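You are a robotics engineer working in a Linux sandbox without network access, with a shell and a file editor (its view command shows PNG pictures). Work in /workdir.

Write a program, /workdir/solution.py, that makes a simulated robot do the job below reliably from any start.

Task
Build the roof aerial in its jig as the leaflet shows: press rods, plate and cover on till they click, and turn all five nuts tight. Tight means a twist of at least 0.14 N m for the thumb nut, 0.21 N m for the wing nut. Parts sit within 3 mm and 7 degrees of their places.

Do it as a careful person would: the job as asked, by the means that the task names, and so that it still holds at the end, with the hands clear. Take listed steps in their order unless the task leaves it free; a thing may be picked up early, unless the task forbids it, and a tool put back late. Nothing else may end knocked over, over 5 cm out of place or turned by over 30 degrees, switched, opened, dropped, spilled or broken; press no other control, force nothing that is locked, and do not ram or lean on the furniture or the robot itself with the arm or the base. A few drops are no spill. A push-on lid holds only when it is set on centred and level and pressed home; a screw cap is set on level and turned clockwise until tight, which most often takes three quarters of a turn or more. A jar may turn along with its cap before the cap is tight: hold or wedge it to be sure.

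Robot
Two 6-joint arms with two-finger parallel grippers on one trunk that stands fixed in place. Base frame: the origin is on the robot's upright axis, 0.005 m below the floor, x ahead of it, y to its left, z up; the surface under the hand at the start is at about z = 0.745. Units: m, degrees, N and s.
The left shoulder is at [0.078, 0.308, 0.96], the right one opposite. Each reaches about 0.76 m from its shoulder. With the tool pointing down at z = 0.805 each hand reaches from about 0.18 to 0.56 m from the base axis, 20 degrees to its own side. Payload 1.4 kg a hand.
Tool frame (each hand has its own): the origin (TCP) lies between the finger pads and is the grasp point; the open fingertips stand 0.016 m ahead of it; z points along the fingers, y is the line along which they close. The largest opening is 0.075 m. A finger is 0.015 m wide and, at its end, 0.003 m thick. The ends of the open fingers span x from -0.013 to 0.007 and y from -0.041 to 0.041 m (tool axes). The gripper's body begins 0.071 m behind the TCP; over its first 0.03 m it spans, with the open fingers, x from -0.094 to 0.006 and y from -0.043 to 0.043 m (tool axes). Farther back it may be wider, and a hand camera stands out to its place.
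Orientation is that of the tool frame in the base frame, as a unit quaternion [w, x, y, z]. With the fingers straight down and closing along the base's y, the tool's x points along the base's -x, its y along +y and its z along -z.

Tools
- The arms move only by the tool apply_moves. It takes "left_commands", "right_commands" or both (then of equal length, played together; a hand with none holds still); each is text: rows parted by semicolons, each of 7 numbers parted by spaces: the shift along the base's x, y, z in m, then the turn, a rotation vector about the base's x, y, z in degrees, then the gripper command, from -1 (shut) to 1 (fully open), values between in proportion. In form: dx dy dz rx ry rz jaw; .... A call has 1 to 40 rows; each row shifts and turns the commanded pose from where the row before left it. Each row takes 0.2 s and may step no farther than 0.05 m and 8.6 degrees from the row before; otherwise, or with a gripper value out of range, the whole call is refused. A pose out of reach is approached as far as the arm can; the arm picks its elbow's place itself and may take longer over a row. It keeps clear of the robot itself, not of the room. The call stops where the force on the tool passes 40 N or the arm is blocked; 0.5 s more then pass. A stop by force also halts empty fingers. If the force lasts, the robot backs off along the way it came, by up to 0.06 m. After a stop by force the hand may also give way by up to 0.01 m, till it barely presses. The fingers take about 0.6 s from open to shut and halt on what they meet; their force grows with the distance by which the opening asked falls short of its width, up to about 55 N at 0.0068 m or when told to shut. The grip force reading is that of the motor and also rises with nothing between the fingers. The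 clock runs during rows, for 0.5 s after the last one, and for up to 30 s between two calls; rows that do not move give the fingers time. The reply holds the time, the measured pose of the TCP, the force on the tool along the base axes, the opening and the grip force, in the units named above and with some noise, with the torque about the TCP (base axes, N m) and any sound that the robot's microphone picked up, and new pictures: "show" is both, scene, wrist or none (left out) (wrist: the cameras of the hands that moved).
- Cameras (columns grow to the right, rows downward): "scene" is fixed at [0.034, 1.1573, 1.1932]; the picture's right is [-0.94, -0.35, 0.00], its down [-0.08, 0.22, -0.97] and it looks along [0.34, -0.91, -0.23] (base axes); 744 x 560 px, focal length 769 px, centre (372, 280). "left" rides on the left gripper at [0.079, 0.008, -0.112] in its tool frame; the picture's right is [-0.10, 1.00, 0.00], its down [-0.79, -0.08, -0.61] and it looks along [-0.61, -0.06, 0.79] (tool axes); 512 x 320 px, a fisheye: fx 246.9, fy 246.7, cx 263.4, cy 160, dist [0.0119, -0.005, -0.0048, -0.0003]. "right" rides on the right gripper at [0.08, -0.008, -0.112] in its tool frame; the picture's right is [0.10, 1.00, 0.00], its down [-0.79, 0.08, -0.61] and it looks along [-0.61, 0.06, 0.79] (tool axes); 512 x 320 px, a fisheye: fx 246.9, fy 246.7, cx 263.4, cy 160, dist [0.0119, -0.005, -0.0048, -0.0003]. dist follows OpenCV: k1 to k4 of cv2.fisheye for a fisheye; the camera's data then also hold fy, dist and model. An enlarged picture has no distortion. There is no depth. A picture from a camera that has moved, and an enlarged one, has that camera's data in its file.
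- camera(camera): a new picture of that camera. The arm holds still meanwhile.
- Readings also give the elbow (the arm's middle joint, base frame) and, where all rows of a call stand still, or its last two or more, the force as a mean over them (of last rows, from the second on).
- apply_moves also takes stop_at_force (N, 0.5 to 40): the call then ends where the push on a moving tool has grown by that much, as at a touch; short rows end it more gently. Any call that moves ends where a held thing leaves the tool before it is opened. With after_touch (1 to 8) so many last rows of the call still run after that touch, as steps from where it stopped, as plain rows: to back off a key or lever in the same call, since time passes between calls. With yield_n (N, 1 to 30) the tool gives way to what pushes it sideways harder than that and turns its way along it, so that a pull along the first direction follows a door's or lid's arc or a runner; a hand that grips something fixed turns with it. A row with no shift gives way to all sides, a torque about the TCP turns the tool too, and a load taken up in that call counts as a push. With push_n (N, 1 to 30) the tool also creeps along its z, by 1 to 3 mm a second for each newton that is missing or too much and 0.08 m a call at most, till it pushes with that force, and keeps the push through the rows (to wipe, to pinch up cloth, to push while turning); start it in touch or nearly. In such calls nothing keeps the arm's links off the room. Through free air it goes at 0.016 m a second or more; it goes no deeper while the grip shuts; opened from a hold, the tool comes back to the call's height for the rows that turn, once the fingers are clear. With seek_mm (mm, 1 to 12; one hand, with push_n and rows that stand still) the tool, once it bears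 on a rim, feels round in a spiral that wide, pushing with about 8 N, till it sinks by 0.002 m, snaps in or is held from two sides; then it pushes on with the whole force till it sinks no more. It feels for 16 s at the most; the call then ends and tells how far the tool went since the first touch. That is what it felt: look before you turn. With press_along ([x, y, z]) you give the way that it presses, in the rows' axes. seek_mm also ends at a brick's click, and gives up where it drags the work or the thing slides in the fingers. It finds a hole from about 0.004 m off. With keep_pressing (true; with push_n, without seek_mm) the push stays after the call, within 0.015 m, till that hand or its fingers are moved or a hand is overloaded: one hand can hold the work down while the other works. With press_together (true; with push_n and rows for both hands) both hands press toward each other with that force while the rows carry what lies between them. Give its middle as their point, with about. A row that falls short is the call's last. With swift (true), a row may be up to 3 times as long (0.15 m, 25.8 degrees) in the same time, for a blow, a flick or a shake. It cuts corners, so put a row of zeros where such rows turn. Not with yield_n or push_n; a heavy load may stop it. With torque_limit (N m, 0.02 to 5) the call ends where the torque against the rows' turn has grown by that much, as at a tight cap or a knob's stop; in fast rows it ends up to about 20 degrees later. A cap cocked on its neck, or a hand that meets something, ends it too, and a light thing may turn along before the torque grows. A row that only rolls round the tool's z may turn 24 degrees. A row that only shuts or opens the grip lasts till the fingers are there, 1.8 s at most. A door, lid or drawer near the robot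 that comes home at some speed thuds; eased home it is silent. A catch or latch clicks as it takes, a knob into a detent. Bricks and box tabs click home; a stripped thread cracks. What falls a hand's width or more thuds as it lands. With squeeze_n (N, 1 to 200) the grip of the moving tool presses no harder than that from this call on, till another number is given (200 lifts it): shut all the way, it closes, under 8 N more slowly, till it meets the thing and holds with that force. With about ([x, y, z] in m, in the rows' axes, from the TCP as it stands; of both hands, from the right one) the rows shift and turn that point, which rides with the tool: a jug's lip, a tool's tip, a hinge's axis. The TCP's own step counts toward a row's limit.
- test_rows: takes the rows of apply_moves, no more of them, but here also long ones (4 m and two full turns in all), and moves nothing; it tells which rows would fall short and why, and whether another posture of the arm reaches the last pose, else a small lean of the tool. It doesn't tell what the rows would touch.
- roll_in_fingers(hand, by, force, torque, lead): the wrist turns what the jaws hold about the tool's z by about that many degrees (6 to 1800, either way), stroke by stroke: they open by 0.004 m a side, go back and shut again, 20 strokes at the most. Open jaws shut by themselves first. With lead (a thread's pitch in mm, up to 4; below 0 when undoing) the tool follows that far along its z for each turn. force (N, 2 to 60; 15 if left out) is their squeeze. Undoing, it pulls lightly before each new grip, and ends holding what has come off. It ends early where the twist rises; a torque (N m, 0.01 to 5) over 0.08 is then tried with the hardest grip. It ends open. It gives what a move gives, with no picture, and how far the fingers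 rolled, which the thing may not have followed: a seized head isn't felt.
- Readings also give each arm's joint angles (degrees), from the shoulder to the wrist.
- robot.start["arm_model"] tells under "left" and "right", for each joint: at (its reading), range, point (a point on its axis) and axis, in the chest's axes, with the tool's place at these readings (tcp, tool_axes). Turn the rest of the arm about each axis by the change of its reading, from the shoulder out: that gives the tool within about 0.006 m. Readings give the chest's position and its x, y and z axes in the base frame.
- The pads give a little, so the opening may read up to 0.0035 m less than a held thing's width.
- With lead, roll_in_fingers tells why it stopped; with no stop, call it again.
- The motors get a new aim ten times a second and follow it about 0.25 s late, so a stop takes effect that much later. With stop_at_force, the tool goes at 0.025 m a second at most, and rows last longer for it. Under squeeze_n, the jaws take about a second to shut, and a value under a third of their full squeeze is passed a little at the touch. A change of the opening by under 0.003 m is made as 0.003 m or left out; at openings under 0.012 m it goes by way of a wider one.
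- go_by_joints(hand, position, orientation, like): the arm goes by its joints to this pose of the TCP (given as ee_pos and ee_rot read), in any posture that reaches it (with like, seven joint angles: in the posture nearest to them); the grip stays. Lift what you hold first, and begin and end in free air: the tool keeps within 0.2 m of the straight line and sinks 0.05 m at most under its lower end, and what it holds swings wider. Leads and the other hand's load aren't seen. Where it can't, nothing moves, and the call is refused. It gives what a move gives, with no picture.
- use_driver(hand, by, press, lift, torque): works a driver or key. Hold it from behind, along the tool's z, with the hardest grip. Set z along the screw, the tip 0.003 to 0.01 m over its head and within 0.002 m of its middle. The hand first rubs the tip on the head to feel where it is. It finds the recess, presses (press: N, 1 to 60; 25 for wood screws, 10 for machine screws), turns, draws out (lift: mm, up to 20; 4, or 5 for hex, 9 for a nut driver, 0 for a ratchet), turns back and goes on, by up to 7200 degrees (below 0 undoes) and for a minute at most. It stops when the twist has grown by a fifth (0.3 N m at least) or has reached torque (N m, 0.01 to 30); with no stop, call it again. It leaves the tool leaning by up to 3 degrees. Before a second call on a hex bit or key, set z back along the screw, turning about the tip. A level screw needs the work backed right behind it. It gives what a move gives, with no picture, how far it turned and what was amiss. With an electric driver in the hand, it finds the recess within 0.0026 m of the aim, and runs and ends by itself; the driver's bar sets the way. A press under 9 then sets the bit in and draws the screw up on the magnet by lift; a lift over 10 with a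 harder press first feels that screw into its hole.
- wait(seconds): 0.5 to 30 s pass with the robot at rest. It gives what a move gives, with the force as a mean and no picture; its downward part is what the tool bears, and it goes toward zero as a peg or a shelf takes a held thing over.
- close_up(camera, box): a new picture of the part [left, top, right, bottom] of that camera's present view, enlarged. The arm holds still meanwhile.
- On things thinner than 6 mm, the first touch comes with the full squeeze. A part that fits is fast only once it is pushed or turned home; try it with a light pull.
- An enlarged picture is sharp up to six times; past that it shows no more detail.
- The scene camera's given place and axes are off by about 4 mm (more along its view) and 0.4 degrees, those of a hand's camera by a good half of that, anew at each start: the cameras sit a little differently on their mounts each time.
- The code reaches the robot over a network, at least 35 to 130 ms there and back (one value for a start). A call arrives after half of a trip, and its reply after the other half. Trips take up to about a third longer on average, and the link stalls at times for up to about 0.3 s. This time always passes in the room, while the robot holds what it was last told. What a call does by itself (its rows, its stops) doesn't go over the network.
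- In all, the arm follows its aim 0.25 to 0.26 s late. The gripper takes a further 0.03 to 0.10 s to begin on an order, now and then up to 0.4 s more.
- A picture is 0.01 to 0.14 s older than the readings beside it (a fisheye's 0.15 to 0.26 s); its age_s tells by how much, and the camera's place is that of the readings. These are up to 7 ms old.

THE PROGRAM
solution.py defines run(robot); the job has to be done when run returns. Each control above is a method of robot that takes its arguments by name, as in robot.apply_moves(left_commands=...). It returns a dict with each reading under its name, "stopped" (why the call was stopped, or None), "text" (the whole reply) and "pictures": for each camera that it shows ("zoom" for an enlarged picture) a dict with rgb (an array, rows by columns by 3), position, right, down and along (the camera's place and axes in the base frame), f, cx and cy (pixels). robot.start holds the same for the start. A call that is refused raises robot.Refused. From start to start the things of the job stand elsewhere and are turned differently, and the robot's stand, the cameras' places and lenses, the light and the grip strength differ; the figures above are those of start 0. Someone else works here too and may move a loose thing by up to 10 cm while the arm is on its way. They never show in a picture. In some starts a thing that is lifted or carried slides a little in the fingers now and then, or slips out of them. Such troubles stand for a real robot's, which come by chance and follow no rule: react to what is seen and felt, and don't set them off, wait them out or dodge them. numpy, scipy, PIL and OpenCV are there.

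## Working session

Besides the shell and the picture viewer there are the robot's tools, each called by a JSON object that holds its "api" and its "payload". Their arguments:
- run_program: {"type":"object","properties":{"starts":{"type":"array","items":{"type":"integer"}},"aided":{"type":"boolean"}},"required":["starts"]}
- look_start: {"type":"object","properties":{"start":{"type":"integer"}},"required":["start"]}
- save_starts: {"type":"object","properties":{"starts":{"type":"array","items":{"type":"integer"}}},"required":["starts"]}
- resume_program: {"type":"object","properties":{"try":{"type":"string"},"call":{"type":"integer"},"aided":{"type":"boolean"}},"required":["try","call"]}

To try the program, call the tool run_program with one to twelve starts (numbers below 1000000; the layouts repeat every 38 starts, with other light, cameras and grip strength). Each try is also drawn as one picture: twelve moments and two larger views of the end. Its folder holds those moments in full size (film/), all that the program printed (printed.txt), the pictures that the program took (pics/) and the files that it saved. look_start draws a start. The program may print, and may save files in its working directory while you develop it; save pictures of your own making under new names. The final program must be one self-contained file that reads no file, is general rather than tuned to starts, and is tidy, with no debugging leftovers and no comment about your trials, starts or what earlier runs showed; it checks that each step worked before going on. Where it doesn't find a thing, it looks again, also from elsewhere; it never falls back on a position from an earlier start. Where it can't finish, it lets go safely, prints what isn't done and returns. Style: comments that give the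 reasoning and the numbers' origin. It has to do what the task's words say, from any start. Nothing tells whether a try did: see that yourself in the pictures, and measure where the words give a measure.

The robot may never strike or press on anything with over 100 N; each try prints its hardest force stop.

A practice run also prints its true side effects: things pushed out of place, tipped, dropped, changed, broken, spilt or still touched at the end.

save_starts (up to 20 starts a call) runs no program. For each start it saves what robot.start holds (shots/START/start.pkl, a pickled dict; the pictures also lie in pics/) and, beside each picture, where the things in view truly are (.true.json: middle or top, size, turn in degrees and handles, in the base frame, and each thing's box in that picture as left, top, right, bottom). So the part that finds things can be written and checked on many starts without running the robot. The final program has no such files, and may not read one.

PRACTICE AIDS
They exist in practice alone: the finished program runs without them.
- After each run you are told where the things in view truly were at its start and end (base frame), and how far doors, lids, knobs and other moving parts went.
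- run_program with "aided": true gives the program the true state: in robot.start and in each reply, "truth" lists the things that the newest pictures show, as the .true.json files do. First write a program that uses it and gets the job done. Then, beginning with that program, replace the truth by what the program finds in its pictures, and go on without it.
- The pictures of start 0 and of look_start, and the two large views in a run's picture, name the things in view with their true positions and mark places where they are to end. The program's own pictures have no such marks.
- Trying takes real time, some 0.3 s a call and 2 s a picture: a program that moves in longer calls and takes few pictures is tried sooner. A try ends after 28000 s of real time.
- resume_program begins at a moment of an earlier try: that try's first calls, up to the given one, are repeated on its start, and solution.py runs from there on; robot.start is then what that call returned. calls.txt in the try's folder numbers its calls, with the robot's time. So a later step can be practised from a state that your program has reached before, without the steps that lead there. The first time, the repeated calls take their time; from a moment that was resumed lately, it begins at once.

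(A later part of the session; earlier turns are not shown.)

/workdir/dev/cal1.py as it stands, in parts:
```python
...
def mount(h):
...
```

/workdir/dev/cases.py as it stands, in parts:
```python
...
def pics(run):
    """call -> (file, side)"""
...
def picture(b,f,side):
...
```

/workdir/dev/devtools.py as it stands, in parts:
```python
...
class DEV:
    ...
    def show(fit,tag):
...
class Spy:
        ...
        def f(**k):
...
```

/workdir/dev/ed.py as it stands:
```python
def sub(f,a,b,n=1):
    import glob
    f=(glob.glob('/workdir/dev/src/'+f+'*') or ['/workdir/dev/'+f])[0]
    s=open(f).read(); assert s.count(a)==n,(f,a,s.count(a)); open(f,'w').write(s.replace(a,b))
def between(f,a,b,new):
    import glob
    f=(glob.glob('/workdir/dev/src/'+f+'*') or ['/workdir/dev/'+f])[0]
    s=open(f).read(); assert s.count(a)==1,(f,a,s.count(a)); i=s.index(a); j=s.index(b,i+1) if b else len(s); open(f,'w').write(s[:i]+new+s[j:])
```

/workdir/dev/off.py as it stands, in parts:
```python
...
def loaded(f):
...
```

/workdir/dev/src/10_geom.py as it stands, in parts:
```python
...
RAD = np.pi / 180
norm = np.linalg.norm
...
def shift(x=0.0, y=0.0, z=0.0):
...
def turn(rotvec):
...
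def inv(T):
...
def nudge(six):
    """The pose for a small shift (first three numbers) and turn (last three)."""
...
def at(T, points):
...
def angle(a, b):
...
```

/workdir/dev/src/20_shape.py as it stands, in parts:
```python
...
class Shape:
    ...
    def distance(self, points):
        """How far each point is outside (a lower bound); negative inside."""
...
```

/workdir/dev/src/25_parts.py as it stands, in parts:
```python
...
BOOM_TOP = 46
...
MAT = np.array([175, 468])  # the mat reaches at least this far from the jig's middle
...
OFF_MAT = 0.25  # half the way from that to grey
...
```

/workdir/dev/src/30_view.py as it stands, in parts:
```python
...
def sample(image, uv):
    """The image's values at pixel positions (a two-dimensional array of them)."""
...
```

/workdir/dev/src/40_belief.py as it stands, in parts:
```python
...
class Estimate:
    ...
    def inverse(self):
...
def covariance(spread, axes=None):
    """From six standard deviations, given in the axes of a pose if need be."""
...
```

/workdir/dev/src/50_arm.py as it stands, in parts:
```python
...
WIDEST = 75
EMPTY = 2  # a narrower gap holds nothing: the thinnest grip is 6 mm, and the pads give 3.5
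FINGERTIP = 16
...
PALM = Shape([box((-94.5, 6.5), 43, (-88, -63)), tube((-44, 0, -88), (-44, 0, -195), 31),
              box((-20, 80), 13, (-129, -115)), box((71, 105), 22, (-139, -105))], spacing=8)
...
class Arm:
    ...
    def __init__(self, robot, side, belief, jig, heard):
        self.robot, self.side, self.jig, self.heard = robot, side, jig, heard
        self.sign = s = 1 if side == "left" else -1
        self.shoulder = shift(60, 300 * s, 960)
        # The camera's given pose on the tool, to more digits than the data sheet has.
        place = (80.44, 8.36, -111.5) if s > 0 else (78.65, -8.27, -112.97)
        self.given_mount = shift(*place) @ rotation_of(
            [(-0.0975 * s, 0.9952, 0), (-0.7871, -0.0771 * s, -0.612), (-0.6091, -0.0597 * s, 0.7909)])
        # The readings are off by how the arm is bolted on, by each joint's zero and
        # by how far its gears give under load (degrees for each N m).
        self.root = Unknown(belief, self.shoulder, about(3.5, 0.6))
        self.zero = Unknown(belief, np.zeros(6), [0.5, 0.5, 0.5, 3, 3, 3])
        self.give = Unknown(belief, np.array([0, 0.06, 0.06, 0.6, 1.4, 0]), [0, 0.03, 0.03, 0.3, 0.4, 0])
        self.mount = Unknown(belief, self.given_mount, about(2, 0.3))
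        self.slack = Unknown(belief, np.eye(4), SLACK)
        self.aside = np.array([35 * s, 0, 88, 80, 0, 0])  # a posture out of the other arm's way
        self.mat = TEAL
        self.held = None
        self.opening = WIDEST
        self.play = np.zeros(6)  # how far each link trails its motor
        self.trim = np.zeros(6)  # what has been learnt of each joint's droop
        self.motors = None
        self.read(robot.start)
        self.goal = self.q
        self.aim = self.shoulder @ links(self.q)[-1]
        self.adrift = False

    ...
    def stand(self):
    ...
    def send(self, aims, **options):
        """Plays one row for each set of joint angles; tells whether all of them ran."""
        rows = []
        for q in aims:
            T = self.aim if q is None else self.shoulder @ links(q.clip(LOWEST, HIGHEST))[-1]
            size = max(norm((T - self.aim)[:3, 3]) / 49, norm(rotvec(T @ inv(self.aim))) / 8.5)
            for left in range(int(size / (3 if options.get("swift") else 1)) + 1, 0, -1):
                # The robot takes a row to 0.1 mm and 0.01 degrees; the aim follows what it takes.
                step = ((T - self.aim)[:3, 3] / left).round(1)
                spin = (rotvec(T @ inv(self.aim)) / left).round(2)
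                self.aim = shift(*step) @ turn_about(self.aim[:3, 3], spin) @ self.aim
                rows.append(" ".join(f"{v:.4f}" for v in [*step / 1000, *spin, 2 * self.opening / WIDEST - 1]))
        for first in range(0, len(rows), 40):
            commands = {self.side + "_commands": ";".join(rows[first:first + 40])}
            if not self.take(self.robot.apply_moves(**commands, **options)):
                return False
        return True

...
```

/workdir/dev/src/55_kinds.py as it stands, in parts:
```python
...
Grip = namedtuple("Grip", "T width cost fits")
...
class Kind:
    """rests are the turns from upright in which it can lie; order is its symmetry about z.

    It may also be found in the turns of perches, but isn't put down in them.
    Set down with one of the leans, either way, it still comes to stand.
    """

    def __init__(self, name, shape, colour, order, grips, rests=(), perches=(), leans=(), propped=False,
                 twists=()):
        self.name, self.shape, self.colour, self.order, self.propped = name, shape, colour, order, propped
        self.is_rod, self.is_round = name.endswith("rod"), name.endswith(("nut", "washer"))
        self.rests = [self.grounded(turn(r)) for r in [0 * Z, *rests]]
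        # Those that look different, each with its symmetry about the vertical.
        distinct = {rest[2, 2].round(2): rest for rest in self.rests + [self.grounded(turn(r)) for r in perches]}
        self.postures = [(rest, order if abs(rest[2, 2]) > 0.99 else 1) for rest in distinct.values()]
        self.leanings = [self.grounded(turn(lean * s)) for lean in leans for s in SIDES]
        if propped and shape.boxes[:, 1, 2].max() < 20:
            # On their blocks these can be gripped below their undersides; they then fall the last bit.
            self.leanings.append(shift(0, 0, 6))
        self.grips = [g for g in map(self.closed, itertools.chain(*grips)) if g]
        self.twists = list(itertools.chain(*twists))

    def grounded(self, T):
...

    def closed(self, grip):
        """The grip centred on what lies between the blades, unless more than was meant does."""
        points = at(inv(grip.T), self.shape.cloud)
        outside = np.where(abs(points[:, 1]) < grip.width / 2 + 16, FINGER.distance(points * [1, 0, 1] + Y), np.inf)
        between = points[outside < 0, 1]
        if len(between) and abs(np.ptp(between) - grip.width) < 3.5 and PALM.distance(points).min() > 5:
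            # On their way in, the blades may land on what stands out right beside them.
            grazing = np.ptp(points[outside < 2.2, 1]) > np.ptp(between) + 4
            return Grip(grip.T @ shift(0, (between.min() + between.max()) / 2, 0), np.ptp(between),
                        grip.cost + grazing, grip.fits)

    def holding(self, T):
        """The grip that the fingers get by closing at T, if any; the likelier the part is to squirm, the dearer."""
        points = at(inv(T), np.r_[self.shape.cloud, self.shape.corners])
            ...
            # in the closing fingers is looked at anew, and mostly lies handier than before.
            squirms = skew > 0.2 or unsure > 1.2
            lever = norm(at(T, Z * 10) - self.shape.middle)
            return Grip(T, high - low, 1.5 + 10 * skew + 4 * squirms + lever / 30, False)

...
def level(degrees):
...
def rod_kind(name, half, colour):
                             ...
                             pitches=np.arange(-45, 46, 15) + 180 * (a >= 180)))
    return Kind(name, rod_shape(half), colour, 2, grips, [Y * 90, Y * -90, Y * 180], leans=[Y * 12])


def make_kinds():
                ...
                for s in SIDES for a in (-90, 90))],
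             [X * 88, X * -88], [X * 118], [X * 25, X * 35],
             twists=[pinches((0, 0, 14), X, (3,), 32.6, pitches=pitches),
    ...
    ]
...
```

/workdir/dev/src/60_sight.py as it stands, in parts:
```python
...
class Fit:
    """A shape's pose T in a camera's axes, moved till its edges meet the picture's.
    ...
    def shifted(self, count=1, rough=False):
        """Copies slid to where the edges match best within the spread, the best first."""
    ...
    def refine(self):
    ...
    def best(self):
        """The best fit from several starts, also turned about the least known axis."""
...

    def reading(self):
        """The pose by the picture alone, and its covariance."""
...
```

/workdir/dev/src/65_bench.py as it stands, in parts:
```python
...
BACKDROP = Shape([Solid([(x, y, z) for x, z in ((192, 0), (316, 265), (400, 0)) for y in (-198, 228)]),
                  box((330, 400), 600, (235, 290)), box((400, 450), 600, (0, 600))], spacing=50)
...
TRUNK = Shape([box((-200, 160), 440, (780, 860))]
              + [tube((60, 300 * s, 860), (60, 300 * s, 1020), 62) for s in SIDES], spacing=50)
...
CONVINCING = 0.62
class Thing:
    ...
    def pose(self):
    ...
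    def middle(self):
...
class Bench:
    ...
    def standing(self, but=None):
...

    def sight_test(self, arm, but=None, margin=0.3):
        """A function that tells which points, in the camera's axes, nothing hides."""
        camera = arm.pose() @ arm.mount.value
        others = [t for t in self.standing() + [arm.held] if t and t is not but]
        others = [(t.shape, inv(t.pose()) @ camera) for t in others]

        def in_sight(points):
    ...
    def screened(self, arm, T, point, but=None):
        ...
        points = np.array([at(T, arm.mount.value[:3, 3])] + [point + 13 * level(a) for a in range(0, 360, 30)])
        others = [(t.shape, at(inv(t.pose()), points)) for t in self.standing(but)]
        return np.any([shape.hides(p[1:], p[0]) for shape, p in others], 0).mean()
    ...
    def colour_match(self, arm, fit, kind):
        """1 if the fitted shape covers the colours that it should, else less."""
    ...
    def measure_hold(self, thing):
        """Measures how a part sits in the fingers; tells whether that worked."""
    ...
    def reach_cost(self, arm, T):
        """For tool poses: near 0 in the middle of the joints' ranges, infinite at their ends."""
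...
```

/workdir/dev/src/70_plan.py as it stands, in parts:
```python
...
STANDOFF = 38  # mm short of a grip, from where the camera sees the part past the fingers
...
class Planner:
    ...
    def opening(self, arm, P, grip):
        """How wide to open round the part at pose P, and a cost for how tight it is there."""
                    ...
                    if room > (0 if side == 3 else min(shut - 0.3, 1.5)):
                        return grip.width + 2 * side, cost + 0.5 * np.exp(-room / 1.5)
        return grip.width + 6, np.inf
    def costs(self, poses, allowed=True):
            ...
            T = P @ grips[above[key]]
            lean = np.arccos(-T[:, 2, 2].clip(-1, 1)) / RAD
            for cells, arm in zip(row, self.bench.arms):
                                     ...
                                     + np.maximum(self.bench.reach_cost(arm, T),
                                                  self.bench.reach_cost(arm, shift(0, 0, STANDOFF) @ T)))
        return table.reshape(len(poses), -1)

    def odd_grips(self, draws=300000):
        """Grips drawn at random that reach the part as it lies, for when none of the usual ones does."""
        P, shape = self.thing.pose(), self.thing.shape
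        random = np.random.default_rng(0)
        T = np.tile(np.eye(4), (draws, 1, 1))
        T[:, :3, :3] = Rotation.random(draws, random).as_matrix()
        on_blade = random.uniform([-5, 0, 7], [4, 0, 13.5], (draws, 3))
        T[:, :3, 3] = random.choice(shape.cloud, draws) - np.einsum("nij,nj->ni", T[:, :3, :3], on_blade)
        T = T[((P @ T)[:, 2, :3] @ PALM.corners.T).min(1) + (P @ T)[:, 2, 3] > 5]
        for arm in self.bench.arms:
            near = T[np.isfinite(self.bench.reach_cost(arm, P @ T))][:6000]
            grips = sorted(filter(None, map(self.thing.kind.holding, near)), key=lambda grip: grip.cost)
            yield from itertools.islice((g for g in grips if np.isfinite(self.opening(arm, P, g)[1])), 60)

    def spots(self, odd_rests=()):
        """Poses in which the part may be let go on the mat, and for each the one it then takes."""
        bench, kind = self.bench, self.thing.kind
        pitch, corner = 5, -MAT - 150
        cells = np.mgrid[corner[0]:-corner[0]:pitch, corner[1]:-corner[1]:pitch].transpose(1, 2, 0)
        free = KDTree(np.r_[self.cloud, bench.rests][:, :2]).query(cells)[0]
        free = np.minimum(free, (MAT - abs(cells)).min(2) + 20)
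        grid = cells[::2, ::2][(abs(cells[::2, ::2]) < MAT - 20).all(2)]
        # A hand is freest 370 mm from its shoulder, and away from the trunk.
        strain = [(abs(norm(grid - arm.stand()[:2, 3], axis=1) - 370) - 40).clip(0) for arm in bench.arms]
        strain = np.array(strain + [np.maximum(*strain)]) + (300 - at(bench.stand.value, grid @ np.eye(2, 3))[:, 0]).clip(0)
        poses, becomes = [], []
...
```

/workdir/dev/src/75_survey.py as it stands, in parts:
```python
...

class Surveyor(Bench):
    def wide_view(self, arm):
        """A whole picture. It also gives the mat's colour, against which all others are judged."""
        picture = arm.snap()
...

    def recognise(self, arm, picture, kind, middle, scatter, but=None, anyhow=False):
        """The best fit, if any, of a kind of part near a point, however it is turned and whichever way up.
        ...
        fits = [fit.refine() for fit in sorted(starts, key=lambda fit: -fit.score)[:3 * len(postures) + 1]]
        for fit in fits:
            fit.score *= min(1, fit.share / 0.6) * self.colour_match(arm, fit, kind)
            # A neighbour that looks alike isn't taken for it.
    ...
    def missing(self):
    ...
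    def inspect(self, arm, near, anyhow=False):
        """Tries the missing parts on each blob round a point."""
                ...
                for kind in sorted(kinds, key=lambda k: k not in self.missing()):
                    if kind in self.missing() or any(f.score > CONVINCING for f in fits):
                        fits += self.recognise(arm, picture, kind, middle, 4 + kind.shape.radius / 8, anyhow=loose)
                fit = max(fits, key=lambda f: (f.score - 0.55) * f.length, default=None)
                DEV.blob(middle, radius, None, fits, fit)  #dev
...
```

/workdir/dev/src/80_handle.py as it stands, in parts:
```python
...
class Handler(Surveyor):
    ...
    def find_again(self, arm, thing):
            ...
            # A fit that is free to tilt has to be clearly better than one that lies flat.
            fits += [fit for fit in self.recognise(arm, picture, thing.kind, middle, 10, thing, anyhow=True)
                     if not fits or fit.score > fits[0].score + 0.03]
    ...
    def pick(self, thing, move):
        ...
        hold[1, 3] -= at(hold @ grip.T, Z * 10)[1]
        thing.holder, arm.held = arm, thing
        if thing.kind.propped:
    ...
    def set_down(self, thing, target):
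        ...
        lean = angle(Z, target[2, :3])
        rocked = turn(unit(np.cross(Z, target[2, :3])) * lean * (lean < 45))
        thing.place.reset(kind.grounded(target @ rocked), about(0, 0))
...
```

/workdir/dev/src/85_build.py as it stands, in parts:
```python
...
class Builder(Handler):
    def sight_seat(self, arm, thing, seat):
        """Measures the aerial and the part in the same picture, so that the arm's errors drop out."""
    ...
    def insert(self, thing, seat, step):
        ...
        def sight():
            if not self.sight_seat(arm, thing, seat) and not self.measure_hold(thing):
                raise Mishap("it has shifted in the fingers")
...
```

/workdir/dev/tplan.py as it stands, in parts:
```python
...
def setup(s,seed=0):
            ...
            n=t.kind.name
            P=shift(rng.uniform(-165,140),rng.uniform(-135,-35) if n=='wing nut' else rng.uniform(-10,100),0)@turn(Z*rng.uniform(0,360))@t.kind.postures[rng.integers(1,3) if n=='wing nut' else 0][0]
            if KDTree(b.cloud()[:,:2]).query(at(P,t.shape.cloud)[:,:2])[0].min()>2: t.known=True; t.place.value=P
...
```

```bash
cd /workdir/dev; cat > e.py <<'E'
from ed import *
# opening clip, EMPTY, grip check
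sub('50_','2 * self.opening / WIDEST - 1]))','jaw]))')
sub('50_','''        rows = []
        for q in aims:''','''        rows, jaw = [], min(2 * self.opening / WIDEST - 1, 1)
        for q in aims:''')
sub('50_','EMPTY = 2  # a narrower gap holds nothing: the thinnest grip is 6 mm, and the pads give 3.5',"EMPTY = 1  # a narrower gap holds nothing: a nut's wing, the thinnest thing here, reads 2")
sub('50_','        self.held = None\n','        self.held = self.grip = None\n')
sub('80_','thing.holder, arm.held = arm, thing','thing.holder, arm.held, arm.grip = arm, thing, grip')
sub('85_','if not self.sight_seat(arm, thing, seat) and not self.measure_hold(thing):','if not (arm.grips(arm.grip) and (self.sight_seat(arm, thing, seat) or self.measure_hold(thing))):')
sub('70_','return grip.width + 2 * side, cost','return min(grip.width + 2 * side, WIDEST), cost')
# trunk hides
sub('65_','''    def sight_test(self''','''    def screens(self, but=None):
        """The shapes and poses of all that may hide something, the robot's own trunk too."""
        return [(t.shape, t.pose()) for t in self.standing(but)] + [(TRUNK, inv(self.stand.value))]

    def sight_test(self''')
sub('65_','''        others = [t for t in self.standing() + [arm.held] if t and t is not but]
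        others = [(t.shape, inv(t.pose()) @ camera) for t in others]
''','''        held = [(arm.held.shape, arm.held.pose())] if arm.held not in (None, but) else []
        others = [(shape, inv(P) @ camera) for shape, P in self.screens(but) + held]
''')
sub('65_','[(t.shape, at(inv(t.pose()), points)) for t in self.standing(but)]','[(shape, at(inv(P), points)) for shape, P in self.screens(but)]')
# kinds
between('55_','    """rests are the turns','        self.leanings = ','''    """order is its symmetry about z. At the start it lies upright, or in one of the turns of found.

    It may be put down upright or in the turns of rests. Put down with one of the
    leans, either way, it rocks upright.
    """

    def __init__(self, name, shape, colour, order, grips, found=(), rests=(), leans=(), propped=False, twists=()):
        self.name, self.shape, self.colour, self.order, self.propped = name, shape, colour, order, propped
        self.is_rod, self.is_round = name.endswith("rod"), name.endswith(("nut", "washer"))
        self.postures = [self.grounded(turn(r)) for r in [0 * Z, *found]]
        self.rests = [self.grounded(turn(r)) for r in [0 * Z, *rests]]
''')
sub('55_','''    def closed(self''','''    def tumbled(self):
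        """Postures about 15 degrees apart, with every side up that looks different."""
        return [self.grounded(turn(level(a) * tilt)) for tilt in range(0, 181, 15)
                for a in np.arange(0, 360 / self.order, 90 / max(round(6 * np.sin(tilt * RAD)), 0.25))]

    def closed(self''')
sub('55_','grips, [Y * 90, Y * -90, Y * 180], leans=[Y * 12])','grips, found=[Y * 90, Y * 180],\n                rests=[Y * 90, Y * -90, Y * 180], leans=[Y * 12])')
sub('55_','[X * 88, X * -88], [X * 118], [X * 25, X * 35],','found=[X * 88, X * 118], rests=[X * 88, X * -88], leans=[X * 25, X * 35],')
sub('55_','''            squirms = skew > 0.2 or unsure > 1.2
''','''            squirms = skew > 0.2 or unsure > 1.2
            shallow = np.ptp(np.r_[points[outside < -4, 1], (low + high) / 2]) < high - low - 0.3
''')
sub('55_','1.5 + 10 * skew + 4 * squirms + lever / 30','3 + 10 * skew + 4 * squirms + 2 * shallow + lever / 30')
# recognise
between('75_','    def recognise','        for fit in fits:\n            fit.score *=','''    def recognise(self, arm, picture, kind, middle, scatter, but=None, lying=FLAT):
        """The best fit, if any, of a kind of part near the line of sight to a point, however it is turned."""
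        camera = arm.pose() @ arm.mount.value
        in_sight, sight = self.sight_test(arm, but), middle - camera[:3, 3]
        # Thin parts lie on blocks at the start. doubt is of the height and the two tilts.
        heights, *doubt = ([3], 8, 12, 12) if lying else ([6], 5, 1.5, 1.5) if kind.propped else ([0], 0.3, 1, 1)
        postures = kind.postures
        if lying == TUMBLED:
            # It may also have fallen onto the aerial.
            postures, heights = kind.tumbled(), heights + [BOOM_TOP] * int(abs(middle[0]) < 150)
        elif lying == ASKEW and kind.is_rod:
            # Off the mat's edge a rod lies lower, and rolled by any angle.
            postures = postures + [shift(0, 0, -2) @ turn(Y * roll) @ shift(*-kind.shape.middle)
                                   for roll in range(50, 160, 20)]
        step = np.clip(6 / kind.shape.radius / RAD, 4, 15)
        blind = self.belief.spread(arm.camera().inverse())
        starts = []
        for rest, height in itertools.product(postures, heights):
            centre = at(rest, kind.shape.middle)
            place = camera[:3, 3] + sight * (min(centre[2], 20) + height - camera[2, 3]) / sight[2]
            for yaw in np.arange(0, 360 / kind.order if abs(rest[2, 2]) > 0.99 else 360, step):
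                P = shift(*place[:2], height) @ turn(Z * yaw) @ shift(*-centre[:2]) @ rest
                spread = covariance([scatter, scatter, *doubt, step], inv(rest) @ shift(*centre))
                fit = Fit(picture, kind.shape, inv(camera) @ P, spread + covariance(blind, inv(P)), in_sight)
                fit.kind, fit.place, fit.doubt = kind, P, spread
                starts += fit.shifted(rough=True)
        fits = [fit.refine() for fit in sorted(starts, key=lambda fit: -fit.score)[:min(3 * len(postures) + 1, 60)]]
''')
sub('75_','''

class Surveyor''','''
# How a part is taken to lie: as at the start, a little off that, or any way at all.
FLAT, ASKEW, TUMBLED = range(3)


class Surveyor''')
sub('80_','thing, anyhow=True)','thing, ASKEW)')
sub('80_','(lean < 45)','(lean < 60)')
# planner
sub('70_','self.bench.reach_cost(arm, shift(0, 0, STANDOFF) @ T)))','self.bench.reach_cost(arm, raised)))')
sub('70_','''            lean = np.arccos''','''            raised = shift(0, 0, STANDOFF) @ T @ shift(0, 0, -5)
            lean = np.arccos''')
between('70_','    def odd_grips','    def spots','''    def odd_grips(self, draws=300000):
        """Grips that reach the part as it lies, for when none of the usual ones does.

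        Some are the usual ones, turned and shifted a little; the others are drawn wholly at random.
        """
        P, kind = self.thing.pose(), self.thing.kind
        random = np.random.default_rng(0)
        varied = []
        for k in random.integers(len(kind.grips), size=draws // 10):
            grip, (yaw, *jitter) = kind.grips[k], random.uniform(-1, 1, 7) * [15 * kind.is_round, 1, 0, 1, 7, 5, 0]
            T = turn(Z * yaw) @ grip.T @ shift(0, 0, 12) @ nudge(np.array(jitter)) @ shift(0, 0, -12)
            varied.append(Grip(T, grip.width, grip.cost + 0.3 + abs(jitter[3]) / 5, False))
        T = np.tile(np.eye(4), (draws, 1, 1))
        T[:, :3, :3] = Rotation.random(draws, random).as_matrix()
        on_blade = random.uniform([-5, 0, 7], [4, 0, 13.5], (draws, 3))
        T[:, :3, 3] = random.choice(kind.shape.cloud, draws) - np.einsum("nij,nj->ni", T[:, :3, :3], on_blade)
        T = T[((P @ T)[:, 2, :3] @ PALM.corners.T).min(1) + (P @ T)[:, 2, 3] > 5]
        for arm in self.bench.arms:
            strain = self.bench.reach_cost(arm, P @ [grip.T for grip in varied])
            for grips in (map(kind.closed, itertools.compress(varied, np.isfinite(strain))),
                          map(kind.holding, T[np.isfinite(self.bench.reach_cost(arm, P @ T))][:6000])):
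                grips = sorted(filter(None, grips), key=lambda grip: grip.cost)
                yield from itertools.islice((g for g in grips if np.isfinite(self.opening(arm, P, g)[1])), 60)

''')
E
python e.py; grep -n "postures\|anyhow" src/*.py *.py | grep -v "^t[0-9]\|^e.py\|^r[0-9]" | cut -c1-160; sed -n '/def dipole_shape/,$p' src/25_parts.py | grep -v "^$" | sed -n '1,9p;24,27p;33,50p'
```

```text
src/55_kinds.py:53:        self.postures = [self.grounded(turn(r)) for r in [0 * Z, *found]]
src/75_survey.py:157:        postures = kind.postures
src/75_survey.py:160:            postures, heights = kind.tumbled(), heights + [BOOM_TOP] * int(abs(middle[0]) < 150)
src/75_survey.py:163:            postures = postures + [shift(0, 0, -2) @ turn(Y * roll) @ shift(*-kind.shape.middle)
src/75_survey.py:168:        for rest, height in itertools.product(postures, heights):
src/75_survey.py:177:        fits = [fit.refine() for fit in sorted(starts, key=lambda fit: -fit.score)[:min(3 * len(postures) + 1, 60)]]
src/75_survey.py:193:    def inspect(self, arm, near, anyhow=False):
src/75_survey.py:206:                loose = anyhow or middle[1] > MAT[1]
src/75_survey.py:212:                        fits += self.recognise(arm, picture, kind, middle, 4 + kind.shape.radius / 8, anyhow=loose)
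src/75_survey.py:237:                    self.inspect(arm, point, anyhow=k % 2)
tplan.py:17:            P=shift(rng.uniform(-165,140),rng.uniform(-135,-35) if n=='wing nut' else rng.uniform(-10,100),0)@turn(Z*rng.uniform(0,360))@t.kind.post
def dipole_shape():
    solids = [tube((23, -103, 6.5), (23, 103, 6.5), 3.5, weight=0.2)]
    for s in SIDES:
        bend = [(23.2 * np.cos(a), (103 + 23.2 * np.sin(a)) * s, 6.5) for a in np.linspace(0, np.pi, 7)]
        path = bend + [(-23.5, 38 * s, 6.5)]
        solids += [tube(a, b, 3.5, weight=0.2) for a, b in zip(path, path[1:])]
        solids.append(box((-31.7, -15.3), (12 * s, 40 * s), (0, 3)))
    return Shape(solids, [hole((-23.5, 21 * s, 3), 3) for s in SIDES])
def balun_shape():
def wing_nut_shape():
    wing = [(5, 0.7), (16.3, 9.3), (16.3, 19), (11, 19), (5, 8.3)]
    solids = [Solid([(x * s, y, z) for x, z in wing for y in (-1.5, 1.5)]) for s in SIDES]
    return Shape(solids + [tube((0, 0, 0), (0, 0, 9.3), 6.7)],
                 [hole((34 * s, 0, 13.7), 3.5) for s in SIDES])
def strap_shape():
    return Shape(mirrored_profile([(0, 14.5), (0, 17.5), (15.2, 3), (15.2, 0)])
                 + mirrored_profile([(15.2, 0), (15.2, 3), (46, 3), (46, 0)]),
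                 [hole((34 * s, 0, 3), 3.5) for s in SIDES])
```

```bash
cd /workdir/dev; cat > e.py <<'E'
from ed import *
sub('70_','T @ shift(0, 0, -5)','T @ shift(0, 0, -8)')
sub('75_','        elif lying == ASKEW and kind.is_rod:','        if lying and kind.is_rod:')
sub('75_','''    def inspect(self, arm, near, anyhow=False):
        """Tries the missing parts on each blob round a point."""''','''    def inspect(self, arm, near, thorough, sought):
        """Tries the missing parts on each blob round a point; if thorough, the kind sought in every posture."""''')
sub('75_','loose = anyhow or middle[1] > MAT[1]','lying = ASKEW if thorough or middle[1] > MAT[1] else FLAT')
sub('75_','''                    if kind in self.missing() or any(f.score > CONVINCING for f in fits):
                        fits += self.recognise(arm, picture, kind, middle, 4 + kind.shape.radius / 8, anyhow=loose)
''','''                    if thorough and kind is sought and kind in self.missing():
                        fits += self.recognise(arm, picture, kind, middle, 4 + kind.shape.radius / 4, lying=TUMBLED)
                    elif kind in self.missing() or any(f.score > CONVINCING for f in fits):
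                        fits += self.recognise(arm, picture, kind, middle, 4 + kind.shape.radius / 8, lying=lying)
''')
sub('75_','self.inspect(arm, point, anyhow=k % 2)','self.inspect(arm, point, k % 2, kind)')
sub('tplan.py','else 0][0]','else 0]')
sub('t52.py','t,True)','t,ASKEW)')
E
python e.py; cat > t58.py <<'E'
from cases import *
os.makedirs('/tmp/o',exist_ok=True); DEV.dir='/tmp/o'
run='043_start18'; name=sys.argv[1]; lo,hi=int(sys.argv[2]),int(sys.argv[3])
b=loaded(run+'/state_'+sys.argv[4]+'*'); P=pics(run); k=b.kinds[name]
for xy in [(135,240)]+[(135,55)]*(lo>400):
    t=min(b.parts,key=lambda t:norm(t.middle()[:2]-xy)); t.known=False
for l in open('/workdir/runs/%s/out.txt'%run):
    m=re.match(r'\[(\d+) .* blob \d+ \[([^]]*)\] (\d+)',l)
    if m and lo<=int(m[1])<=hi and name in l:
        c=int(m[1]); mid=np.r_[np.array(m[2].split(),float),8]
        arm,pic=picture(b,*P[c]); cam=arm.pose()@arm.mount.value
        t0=time.time(); DEV.calls=c
        for fit in b.recognise(arm,pic,k,mid,4+k.shape.radius/4,None,TUMBLED):
            W=cam@fit.T; DEV.show(fit,name)
            print('   ',c,mid[:2],m[3],'sc %.2f len %d'%(fit.score,fit.length),fit.note,at(W,k.shape.middle),'tilt %.0f'%angle(W[:3,2],Z),'%.1fs'%(time.time()-t0),flush=True)
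E
rm -f /tmp/o/*; (timeout 560 python t58.py balun 94 160 s > /tmp/a.txt 2>&1 & timeout 560 python t58.py "thumb nut" 491 560 k2 > /tmp/b.txt 2>&1; wait); cat /tmp/a.txt; echo; cat /tmp/b.txt
```

```text
    94 [136. 240.] 0 sc 0.72 len 243 (88, 2) [148.8 242.2   5.2] tilt 144 8.4s
    98 [140. 240.] 36 sc 0.67 len 245 (72, 7) [141.3 239.3  16.5] tilt 55 10.3s
    102 [137. 240.] 35 sc 0.62 len 246 (58, 2) [127.2 246.8  26.2] tilt 47 9.3s
    103 [180.  61.] 76 sc 0.80 len 303 (59, 0) [173.8  65.4  20.3] tilt 32 4.3s
    107 [136. 238.] 36 sc 0.80 len 323 (80, 1) [127.2 234.5  18.7] tilt 140 10.3s
    111 [141. 233.] 30 sc 0.77 len 300 (94, 4) [153.6 238.8  11.8] tilt 36 10.0s
    115 [135. 242.] 37 sc 0.80 len 278 (92, 7) [131.1 252.8  30.9] tilt 40 10.8s
    122 [-98.  82.] 46 sc 0.74 len 236 (100, 0) [-100.8  101.5   23.4] tilt 94 10.0s
    123 [  19. -118.] 14 sc 0.69 len 107 (100, 4) [ -0.8 -59.8  29.6] tilt 43 10.4s
    135 [-108.   13.] 10 sc 0.72 len 273 (78, 0) [-127.8  -20.3   40.6] tilt 138 10.3s
    136 [-84.  28.] 10 sc 0.73 len 155 (85, 0) [-72.8  18.5  26.5] tilt 95 9.9s
    137 [-30. -60.] 10 sc 0.67 len 129 (82, 0) [ -6.3 -75.3  18.1] tilt 139 8.6s
    148 [ 244. -214.] 14 sc 0.67 len 293 (55, 0) [ 195.3 -187.     5.2] tilt 40 5.8s
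    152 [ -11. -278.] 12 sc 0.77 len 283 (79, 0) [ -27.6 -305.3   66.3] tilt 136 10.6s
    156 [  75. -348.] 15 sc 0.75 len 208 (86, 0) [  70.8 -320.2    8. ] tilt 133 9.4s

    491 [135.  55.] 0 sc 0.50 len 131 (86, 0) [121.6  41.1  40.7] tilt 105 1.6s
    495 [148. 236.] 45 sc 0.60 len 176 (55, 2) [ 66.5 169.2  49.4] tilt 32 1.3s
    496 [179.  39.] 11 sc 0.72 len 130 (97, 0) [179.   37.5  12.3] tilt 64 1.0s
    500 [148. 233.] 45 sc 0.60 len 143 (69, 1) [136.4 229.9  15. ] tilt 147 1.4s
    501 [180. -54.] 134 sc 0.65 len 175 (79, 0) [161.6 -57.9  26.8] tilt 153 1.0s
    502 [180. 179.] 14 sc 0.63 len 176 (70, 0) [166.7 164.8  16.3] tilt 25 1.1s
    506 [140. 239.] 37 sc 0.59 len 177 (63, 0) [130.6 224.8  24.5] tilt 138 1.5s
    507 [179.  38.] 10 sc 0.71 len 142 (96, 0) [179.1  42.5  13.3] tilt 64 1.0s
    511 [-98.  82.] 46 sc 0.60 len 176 (100, 0) [-71.1 161.8  58. ] tilt 145 1.4s
    512 [175.  36.] 19 sc 0.78 len 143 (99, 0) [182.2  42.8   9.5] tilt 64 1.0s
    513 [  19. -119.] 13 sc 0.39 len 40 (100, 2) [  16.8 -103.9   22.1] tilt 90 1.0s
    514 [-74. -48.] 8 sc 0.43 len 141 (47, 0) [-72.3 -42.2  13. ] tilt 157 1.6s
    515 [ 37. -65.] 4 sc 0.46 len 101 (99, 0) [ 4.8 54.3 62. ] tilt 103 1.5s
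    521 [178.  38.] 20 sc 0.77 len 155 (99, 0) [179.7  38.3  11.5] tilt 65 1.0s
    522 [-108.   14.] 10 sc 0.57 len 176 (83, 0) [-69.1 -55.6  64.8] tilt 148 1.4s
    523 [-82.  28.] 9 sc 0.55 len 154 (93, 0) [-60.9 -44.7  62.6] tilt 29 1.4s
    524 [-30. -61.] 12 sc 0.56 len 177 (74, 0) [-24.8 -68.7  16.7] tilt 103 1.7s
    530 [138. 239.] 35 sc 0.61 len 176 (69, 0) [139.6 227.8  21.3] tilt 127 1.4s
    534 [ -9. 285.] 5 sc 0.55 len 92 (94, 0) [-15.8 287.5  22.4] tilt 122 1.5s
    540 [178.  39.] 19 sc 0.76 len 168 (100, 0) [177.7  38.7  11.4] tilt 65 1.0s
    541 [ 244. -214.] 14 sc 0.61 len 177 (76, 0) [ 226.4 -205.7   10.4] tilt 93 1.0s
    545 [ -11. -279.] 11 sc 0.68 len 111 (91, 0) [ -16.  -280.    18.7] tilt 89 1.4s
    549 [  75. -348.] 15 sc 0.65 len 144 (78, 28) [  77.6 -334.3    0.8] tilt 125 1.5s
    550 [  76. -308.] 10 sc 0.54 len 141 (78, 0) [  67.7 -328.6   22.6] tilt 78 1.5s
```

```bash
cd /workdir/dev; cat > e.py <<'E'
from ed import *
sub('60_','''    def reading(self):''','''    def silhouette(self, step):
        """Which blocks of step x step pixels the shape covers."""
        mask = np.zeros(self.picture.size[::-1] // step, np.uint8)
        for solid in self.shape.solids:
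            cells = self.picture.pixels(at(self.T, solid.points)) // step
            cv2.fillConvexPoly(mask, cv2.convexHull(cells.clip(-9999, 9999).astype(np.int32)), 1)
        return mask

    def reading(self):''')
sub('75_','''    def recognise(self''','''    def stuff_test(self, arm, picture, but, step=4):
        """A function that tells how well a fit covers what is neither mat nor a known thing: 1 at best."""
        camera = arm.pose() @ arm.mount.value
        pixels = (np.indices(picture.size // step).T + 0.5) * step
        rays = picture.rays(pixels).reshape(-1, 3)
        seen = rays * camera[2, 3] / -(rays @ camera[2, :3]).clip(None, -0.05)[:, None]
        ground = at(camera, seen)
        clear = (self.sight_test(arm, but, 1.5)(seen) & (BACKDROP.distance(ground) > 4)
                 & (ground[:, 0] > -MAT[0]) & (abs(ground[:, 1]) < MAT[1]))
        # Bare metal mirrors the mat, so mat inside the shape counts only half against it.
        stuff = np.where(norm(sample(picture.chroma, pixels) - arm.mat, axis=2) > OFF_MAT * 0.7, 1, -0.5)
        stuff = stuff * clear.reshape(stuff.shape)

        def covers(fit):
            inside = fit.silhouette(step)
            beside = cv2.dilate(inside, np.ones((9, 9))) - cv2.dilate(inside, np.ones((3, 3)))
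            return ((stuff * inside).sum() - (stuff.clip(0) * beside).sum()) / (inside.sum() + 20)

        return covers

    def recognise(self''')
sub('75_','''        fits = [fit.refine() for fit in sorted(starts, key=lambda fit: -fit.score)[:min(3 * len(postures) + 1, 60)]]
        for fit in fits:
            fit.score *= min(1, fit.share / 0.6) * self.colour_match(arm, fit, kind)
''','''        # Among so many postures, some fit any straight edges; the outline has to fit as well.
        covers = self.stuff_test(arm, picture, but) if lying == TUMBLED and not kind.is_rod else lambda fit: 1
        starts = sorted(starts, key=lambda fit: -fit.score)[:3000]
        starts.sort(key=lambda fit: -fit.score * (0.5 + covers(fit)))
        fits = [fit.refine() for fit in starts[:min(3 * len(postures) + 1, 80)]]
        for fit in fits:
            fit.raw = fit.score, covers(fit)  #dev
            fit.score *= min(1, fit.share / 0.6) * self.colour_match(arm, fit, kind) * min(1, 0.7 + 0.4 * covers(fit))
''')
sub('t58.py',"'tilt %.0f'","'raw %.2f cov %.2f'%fit.raw,'tilt %.0f'")
E
python e.py; rm -f /tmp/o/*; (timeout 560 python t58.py balun 94 160 s > /tmp/a.txt 2>&1 & timeout 560 python t58.py "thumb nut" 491 550 k2 > /tmp/b.txt 2>&1; wait); cat /tmp/a.txt; echo; awk '$6>0.5 || $7>0.5' /tmp/b.txt | grep "sc 0.[5-9]"; python mont.py 3 0.6 /tmp/o/f0094* /tmp/o/f0098* /tmp/o/f0102* /tmp/o/f0107* /tmp/o/f0111* /tmp/o/f0115*
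```

```text
    94 [136. 240.] 0 sc 0.70 len 243 (88, 2) [148.8 242.2   5.2] raw 0.72 cov 0.70 tilt 144 8.2s
    98 [140. 240.] 36 sc 0.60 len 288 (76, 5) [125.7 241.5  19.5] raw 0.79 cov 0.17 tilt 144 8.9s
    102 [137. 240.] 35 sc 0.57 len 310 (71, 4) [115.9 241.8  35.3] raw 0.69 cov 0.29 tilt 36 9.0s
    103 [180.  61.] 76 sc 0.56 len 303 (59, 0) [173.8  65.4  20.3] raw 0.80 cov 0.00 tilt 32 4.6s
    107 [136. 238.] 36 sc 0.71 len 285 (90, 1) [142.6 234.   20.3] raw 0.75 cov 0.62 tilt 40 9.9s
    111 [141. 233.] 30 sc 0.77 len 300 (94, 4) [153.6 238.8  11.7] raw 0.77 cov 0.82 tilt 36 9.2s
    115 [135. 242.] 37 sc 0.73 len 267 (93, 8) [133.2 255.3  29.1] raw 0.80 cov 0.52 tilt 41 9.5s
    122 [-98.  82.] 46 sc 0.53 len 236 (100, 0) [-100.8  101.5   23.4] raw 0.74 cov 0.04 tilt 94 9.4s
    123 [  19. -118.] 14 sc 0.51 len 145 (100, 0) [  3.6 -98.6  14.9] raw 0.79 cov 0.05 tilt 85 9.9s
    135 [-108.   13.] 10 sc 0.49 len 270 (100, 4) [-135.5  -19.3   49.1] raw 0.71 cov -0.01 tilt 40 10.3s
    136 [-84.  28.] 10 sc 0.50 len 155 (85, 0) [-72.8  18.5  26.5] raw 0.73 cov -0.04 tilt 95 10.7s
    137 [-30. -60.] 10 sc 0.47 len 129 (82, 0) [ -6.3 -75.3  18.1] raw 0.67 cov -0.00 tilt 139 9.7s
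    148 [ 244. -214.] 14 sc 0.50 len 245 (84, 0) [ 211.2 -204.2   26.7] raw 0.58 cov 0.39 tilt 96 6.2s
    152 [ -11. -278.] 12 sc 0.44 len 156 (57, 0) [  -0.9 -254.3   36.7] raw 0.64 cov -0.02 tilt 139 11.3s
    156 [  75. -348.] 15 sc 0.53 len 173 (92, 0) [  69.8 -294.2   41.4] raw 0.74 cov 0.05 tilt 126 10.3s

    496 [179.  39.] 11 sc 0.53 len 130 (97, 0) [179.   37.5  12.3] raw 0.72 cov 0.09 tilt 64 1.0s
    507 [179.  38.] 10 sc 0.54 len 143 (96, 0) [179.4  42.5  13.2] raw 0.71 cov 0.14 tilt 64 0.9s
    512 [175.  36.] 19 sc 0.62 len 143 (99, 0) [181.9  43.2   9.8] raw 0.78 cov 0.22 tilt 64 0.9s
    521 [178.  38.] 20 sc 0.62 len 155 (99, 0) [179.7  38.3  11.5] raw 0.77 cov 0.29 tilt 65 0.9s
    540 [178.  39.] 19 sc 0.63 len 168 (100, 0) [177.7  38.7  11.4] raw 0.76 cov 0.31 tilt 65 1.0s
    541 [ 244. -214.] 14 sc 0.50 len 173 (100, 0) [ 234.8 -199.4   18.8] raw 0.59 cov 0.35 tilt 86 1.0s
    549 [  75. -348.] 15 sc 0.57 len 176 (79, 0) [  69.4 -337.4   15.4] raw 0.64 cov 0.49 tilt 78 1.4s
```

View /workdir/dev/m.png

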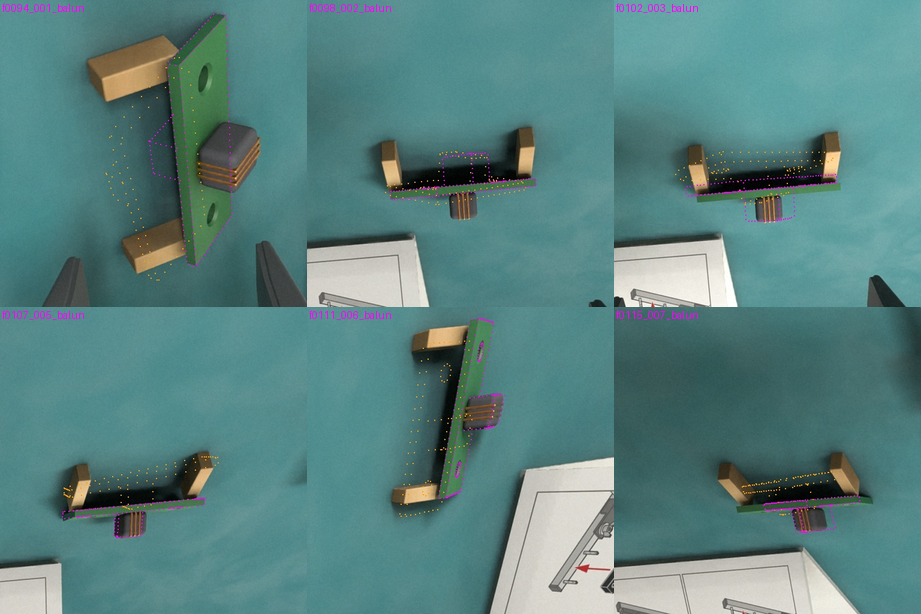

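```bash
cd /workdir/dev; wc -l src/*; cat conf; cat build.py; cat ed.py; cat r7.py
```

```text
    97 src/10_geom.py
   148 src/20_shape.py
   140 src/25_parts.py
   125 src/30_view.py
    92 src/40_belief.py
   343 src/50_arm.py
   159 src/55_kinds.py
   120 src/60_sight.py
   251 src/65_bench.py
    90 src/67_path.py
   191 src/70_plan.py
   265 src/75_survey.py
   137 src/80_handle.py
   126 src/85_build.py
   139 src/87_screw.py
   135 src/90_job.py
  2558 total
dict(limit=900,fast=True)
import glob,sys,re
def source(dev=True):
    s=''.join(open(f).read() for f in sorted(glob.glob('/workdir/dev/src/*.py')))
    if dev: return s+open('/workdir/dev/devtools.py').read()
    return ''.join(l for l in s.splitlines(True) if not l.rstrip().endswith('#dev')).rstrip()+'\n'
if __name__=='__main__':
    s=source(False) if sys.argv[1]=='final' else source()+open('/workdir/dev/'+sys.argv[1]).read()
    compile(s,'s','exec'); open('/workdir/solution.py','w').write(s); print(len(s.splitlines()),'lines')
def sub(f,a,b,n=1):
    import glob
    f=(glob.glob('/workdir/dev/src/'+f+'*') or ['/workdir/dev/'+f])[0]
    s=open(f).read(); assert s.count(a)==n,(f,a,s.count(a)); open(f,'w').write(s.replace(a,b))
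def between(f,a,b,new):
    import glob
    f=(glob.glob('/workdir/dev/src/'+f+'*') or ['/workdir/dev/'+f])[0]
    s=open(f).read(); assert s.count(a)==1,(f,a,s.count(a)); i=s.index(a); j=s.index(b,i+1) if b else len(s); open(f,'w').write(s[:i]+new+s[j:])
def run(robot):
    DEV.out=open('out.txt','w')
    import traceback,glob
    b=Job(Spy(robot))
    C=eval(open('/workdir/dev/conf').read())
    DEV.fast=C.get('fast',False)
    try:
        if robot.start['time_s']>1:
            DEV.load(b,glob.glob('/workdir/runs/'+C['state'])[0])
            for a in b.arms: a.read(robot.start)
        else:
            b.find_jig(); b.search(); b.surveyed=True; DEV.check(b); DEV.save(b,'s')
        for k in range(sum(t.fitted for t in b.parts),C.get('last',20)):
            DEV.say('STEP',k,STEPS[k].kind); DEV.limit=time.time()+C.get('limit',1500)
            b.take_step(STEPS[k:])
            DEV.save(b,'k%d'%k)
        b.leave()
        DEV.say('FINISHED')
    except Exception: DEV.say(traceback.format_exc()); DEV.save(b,'x')
```

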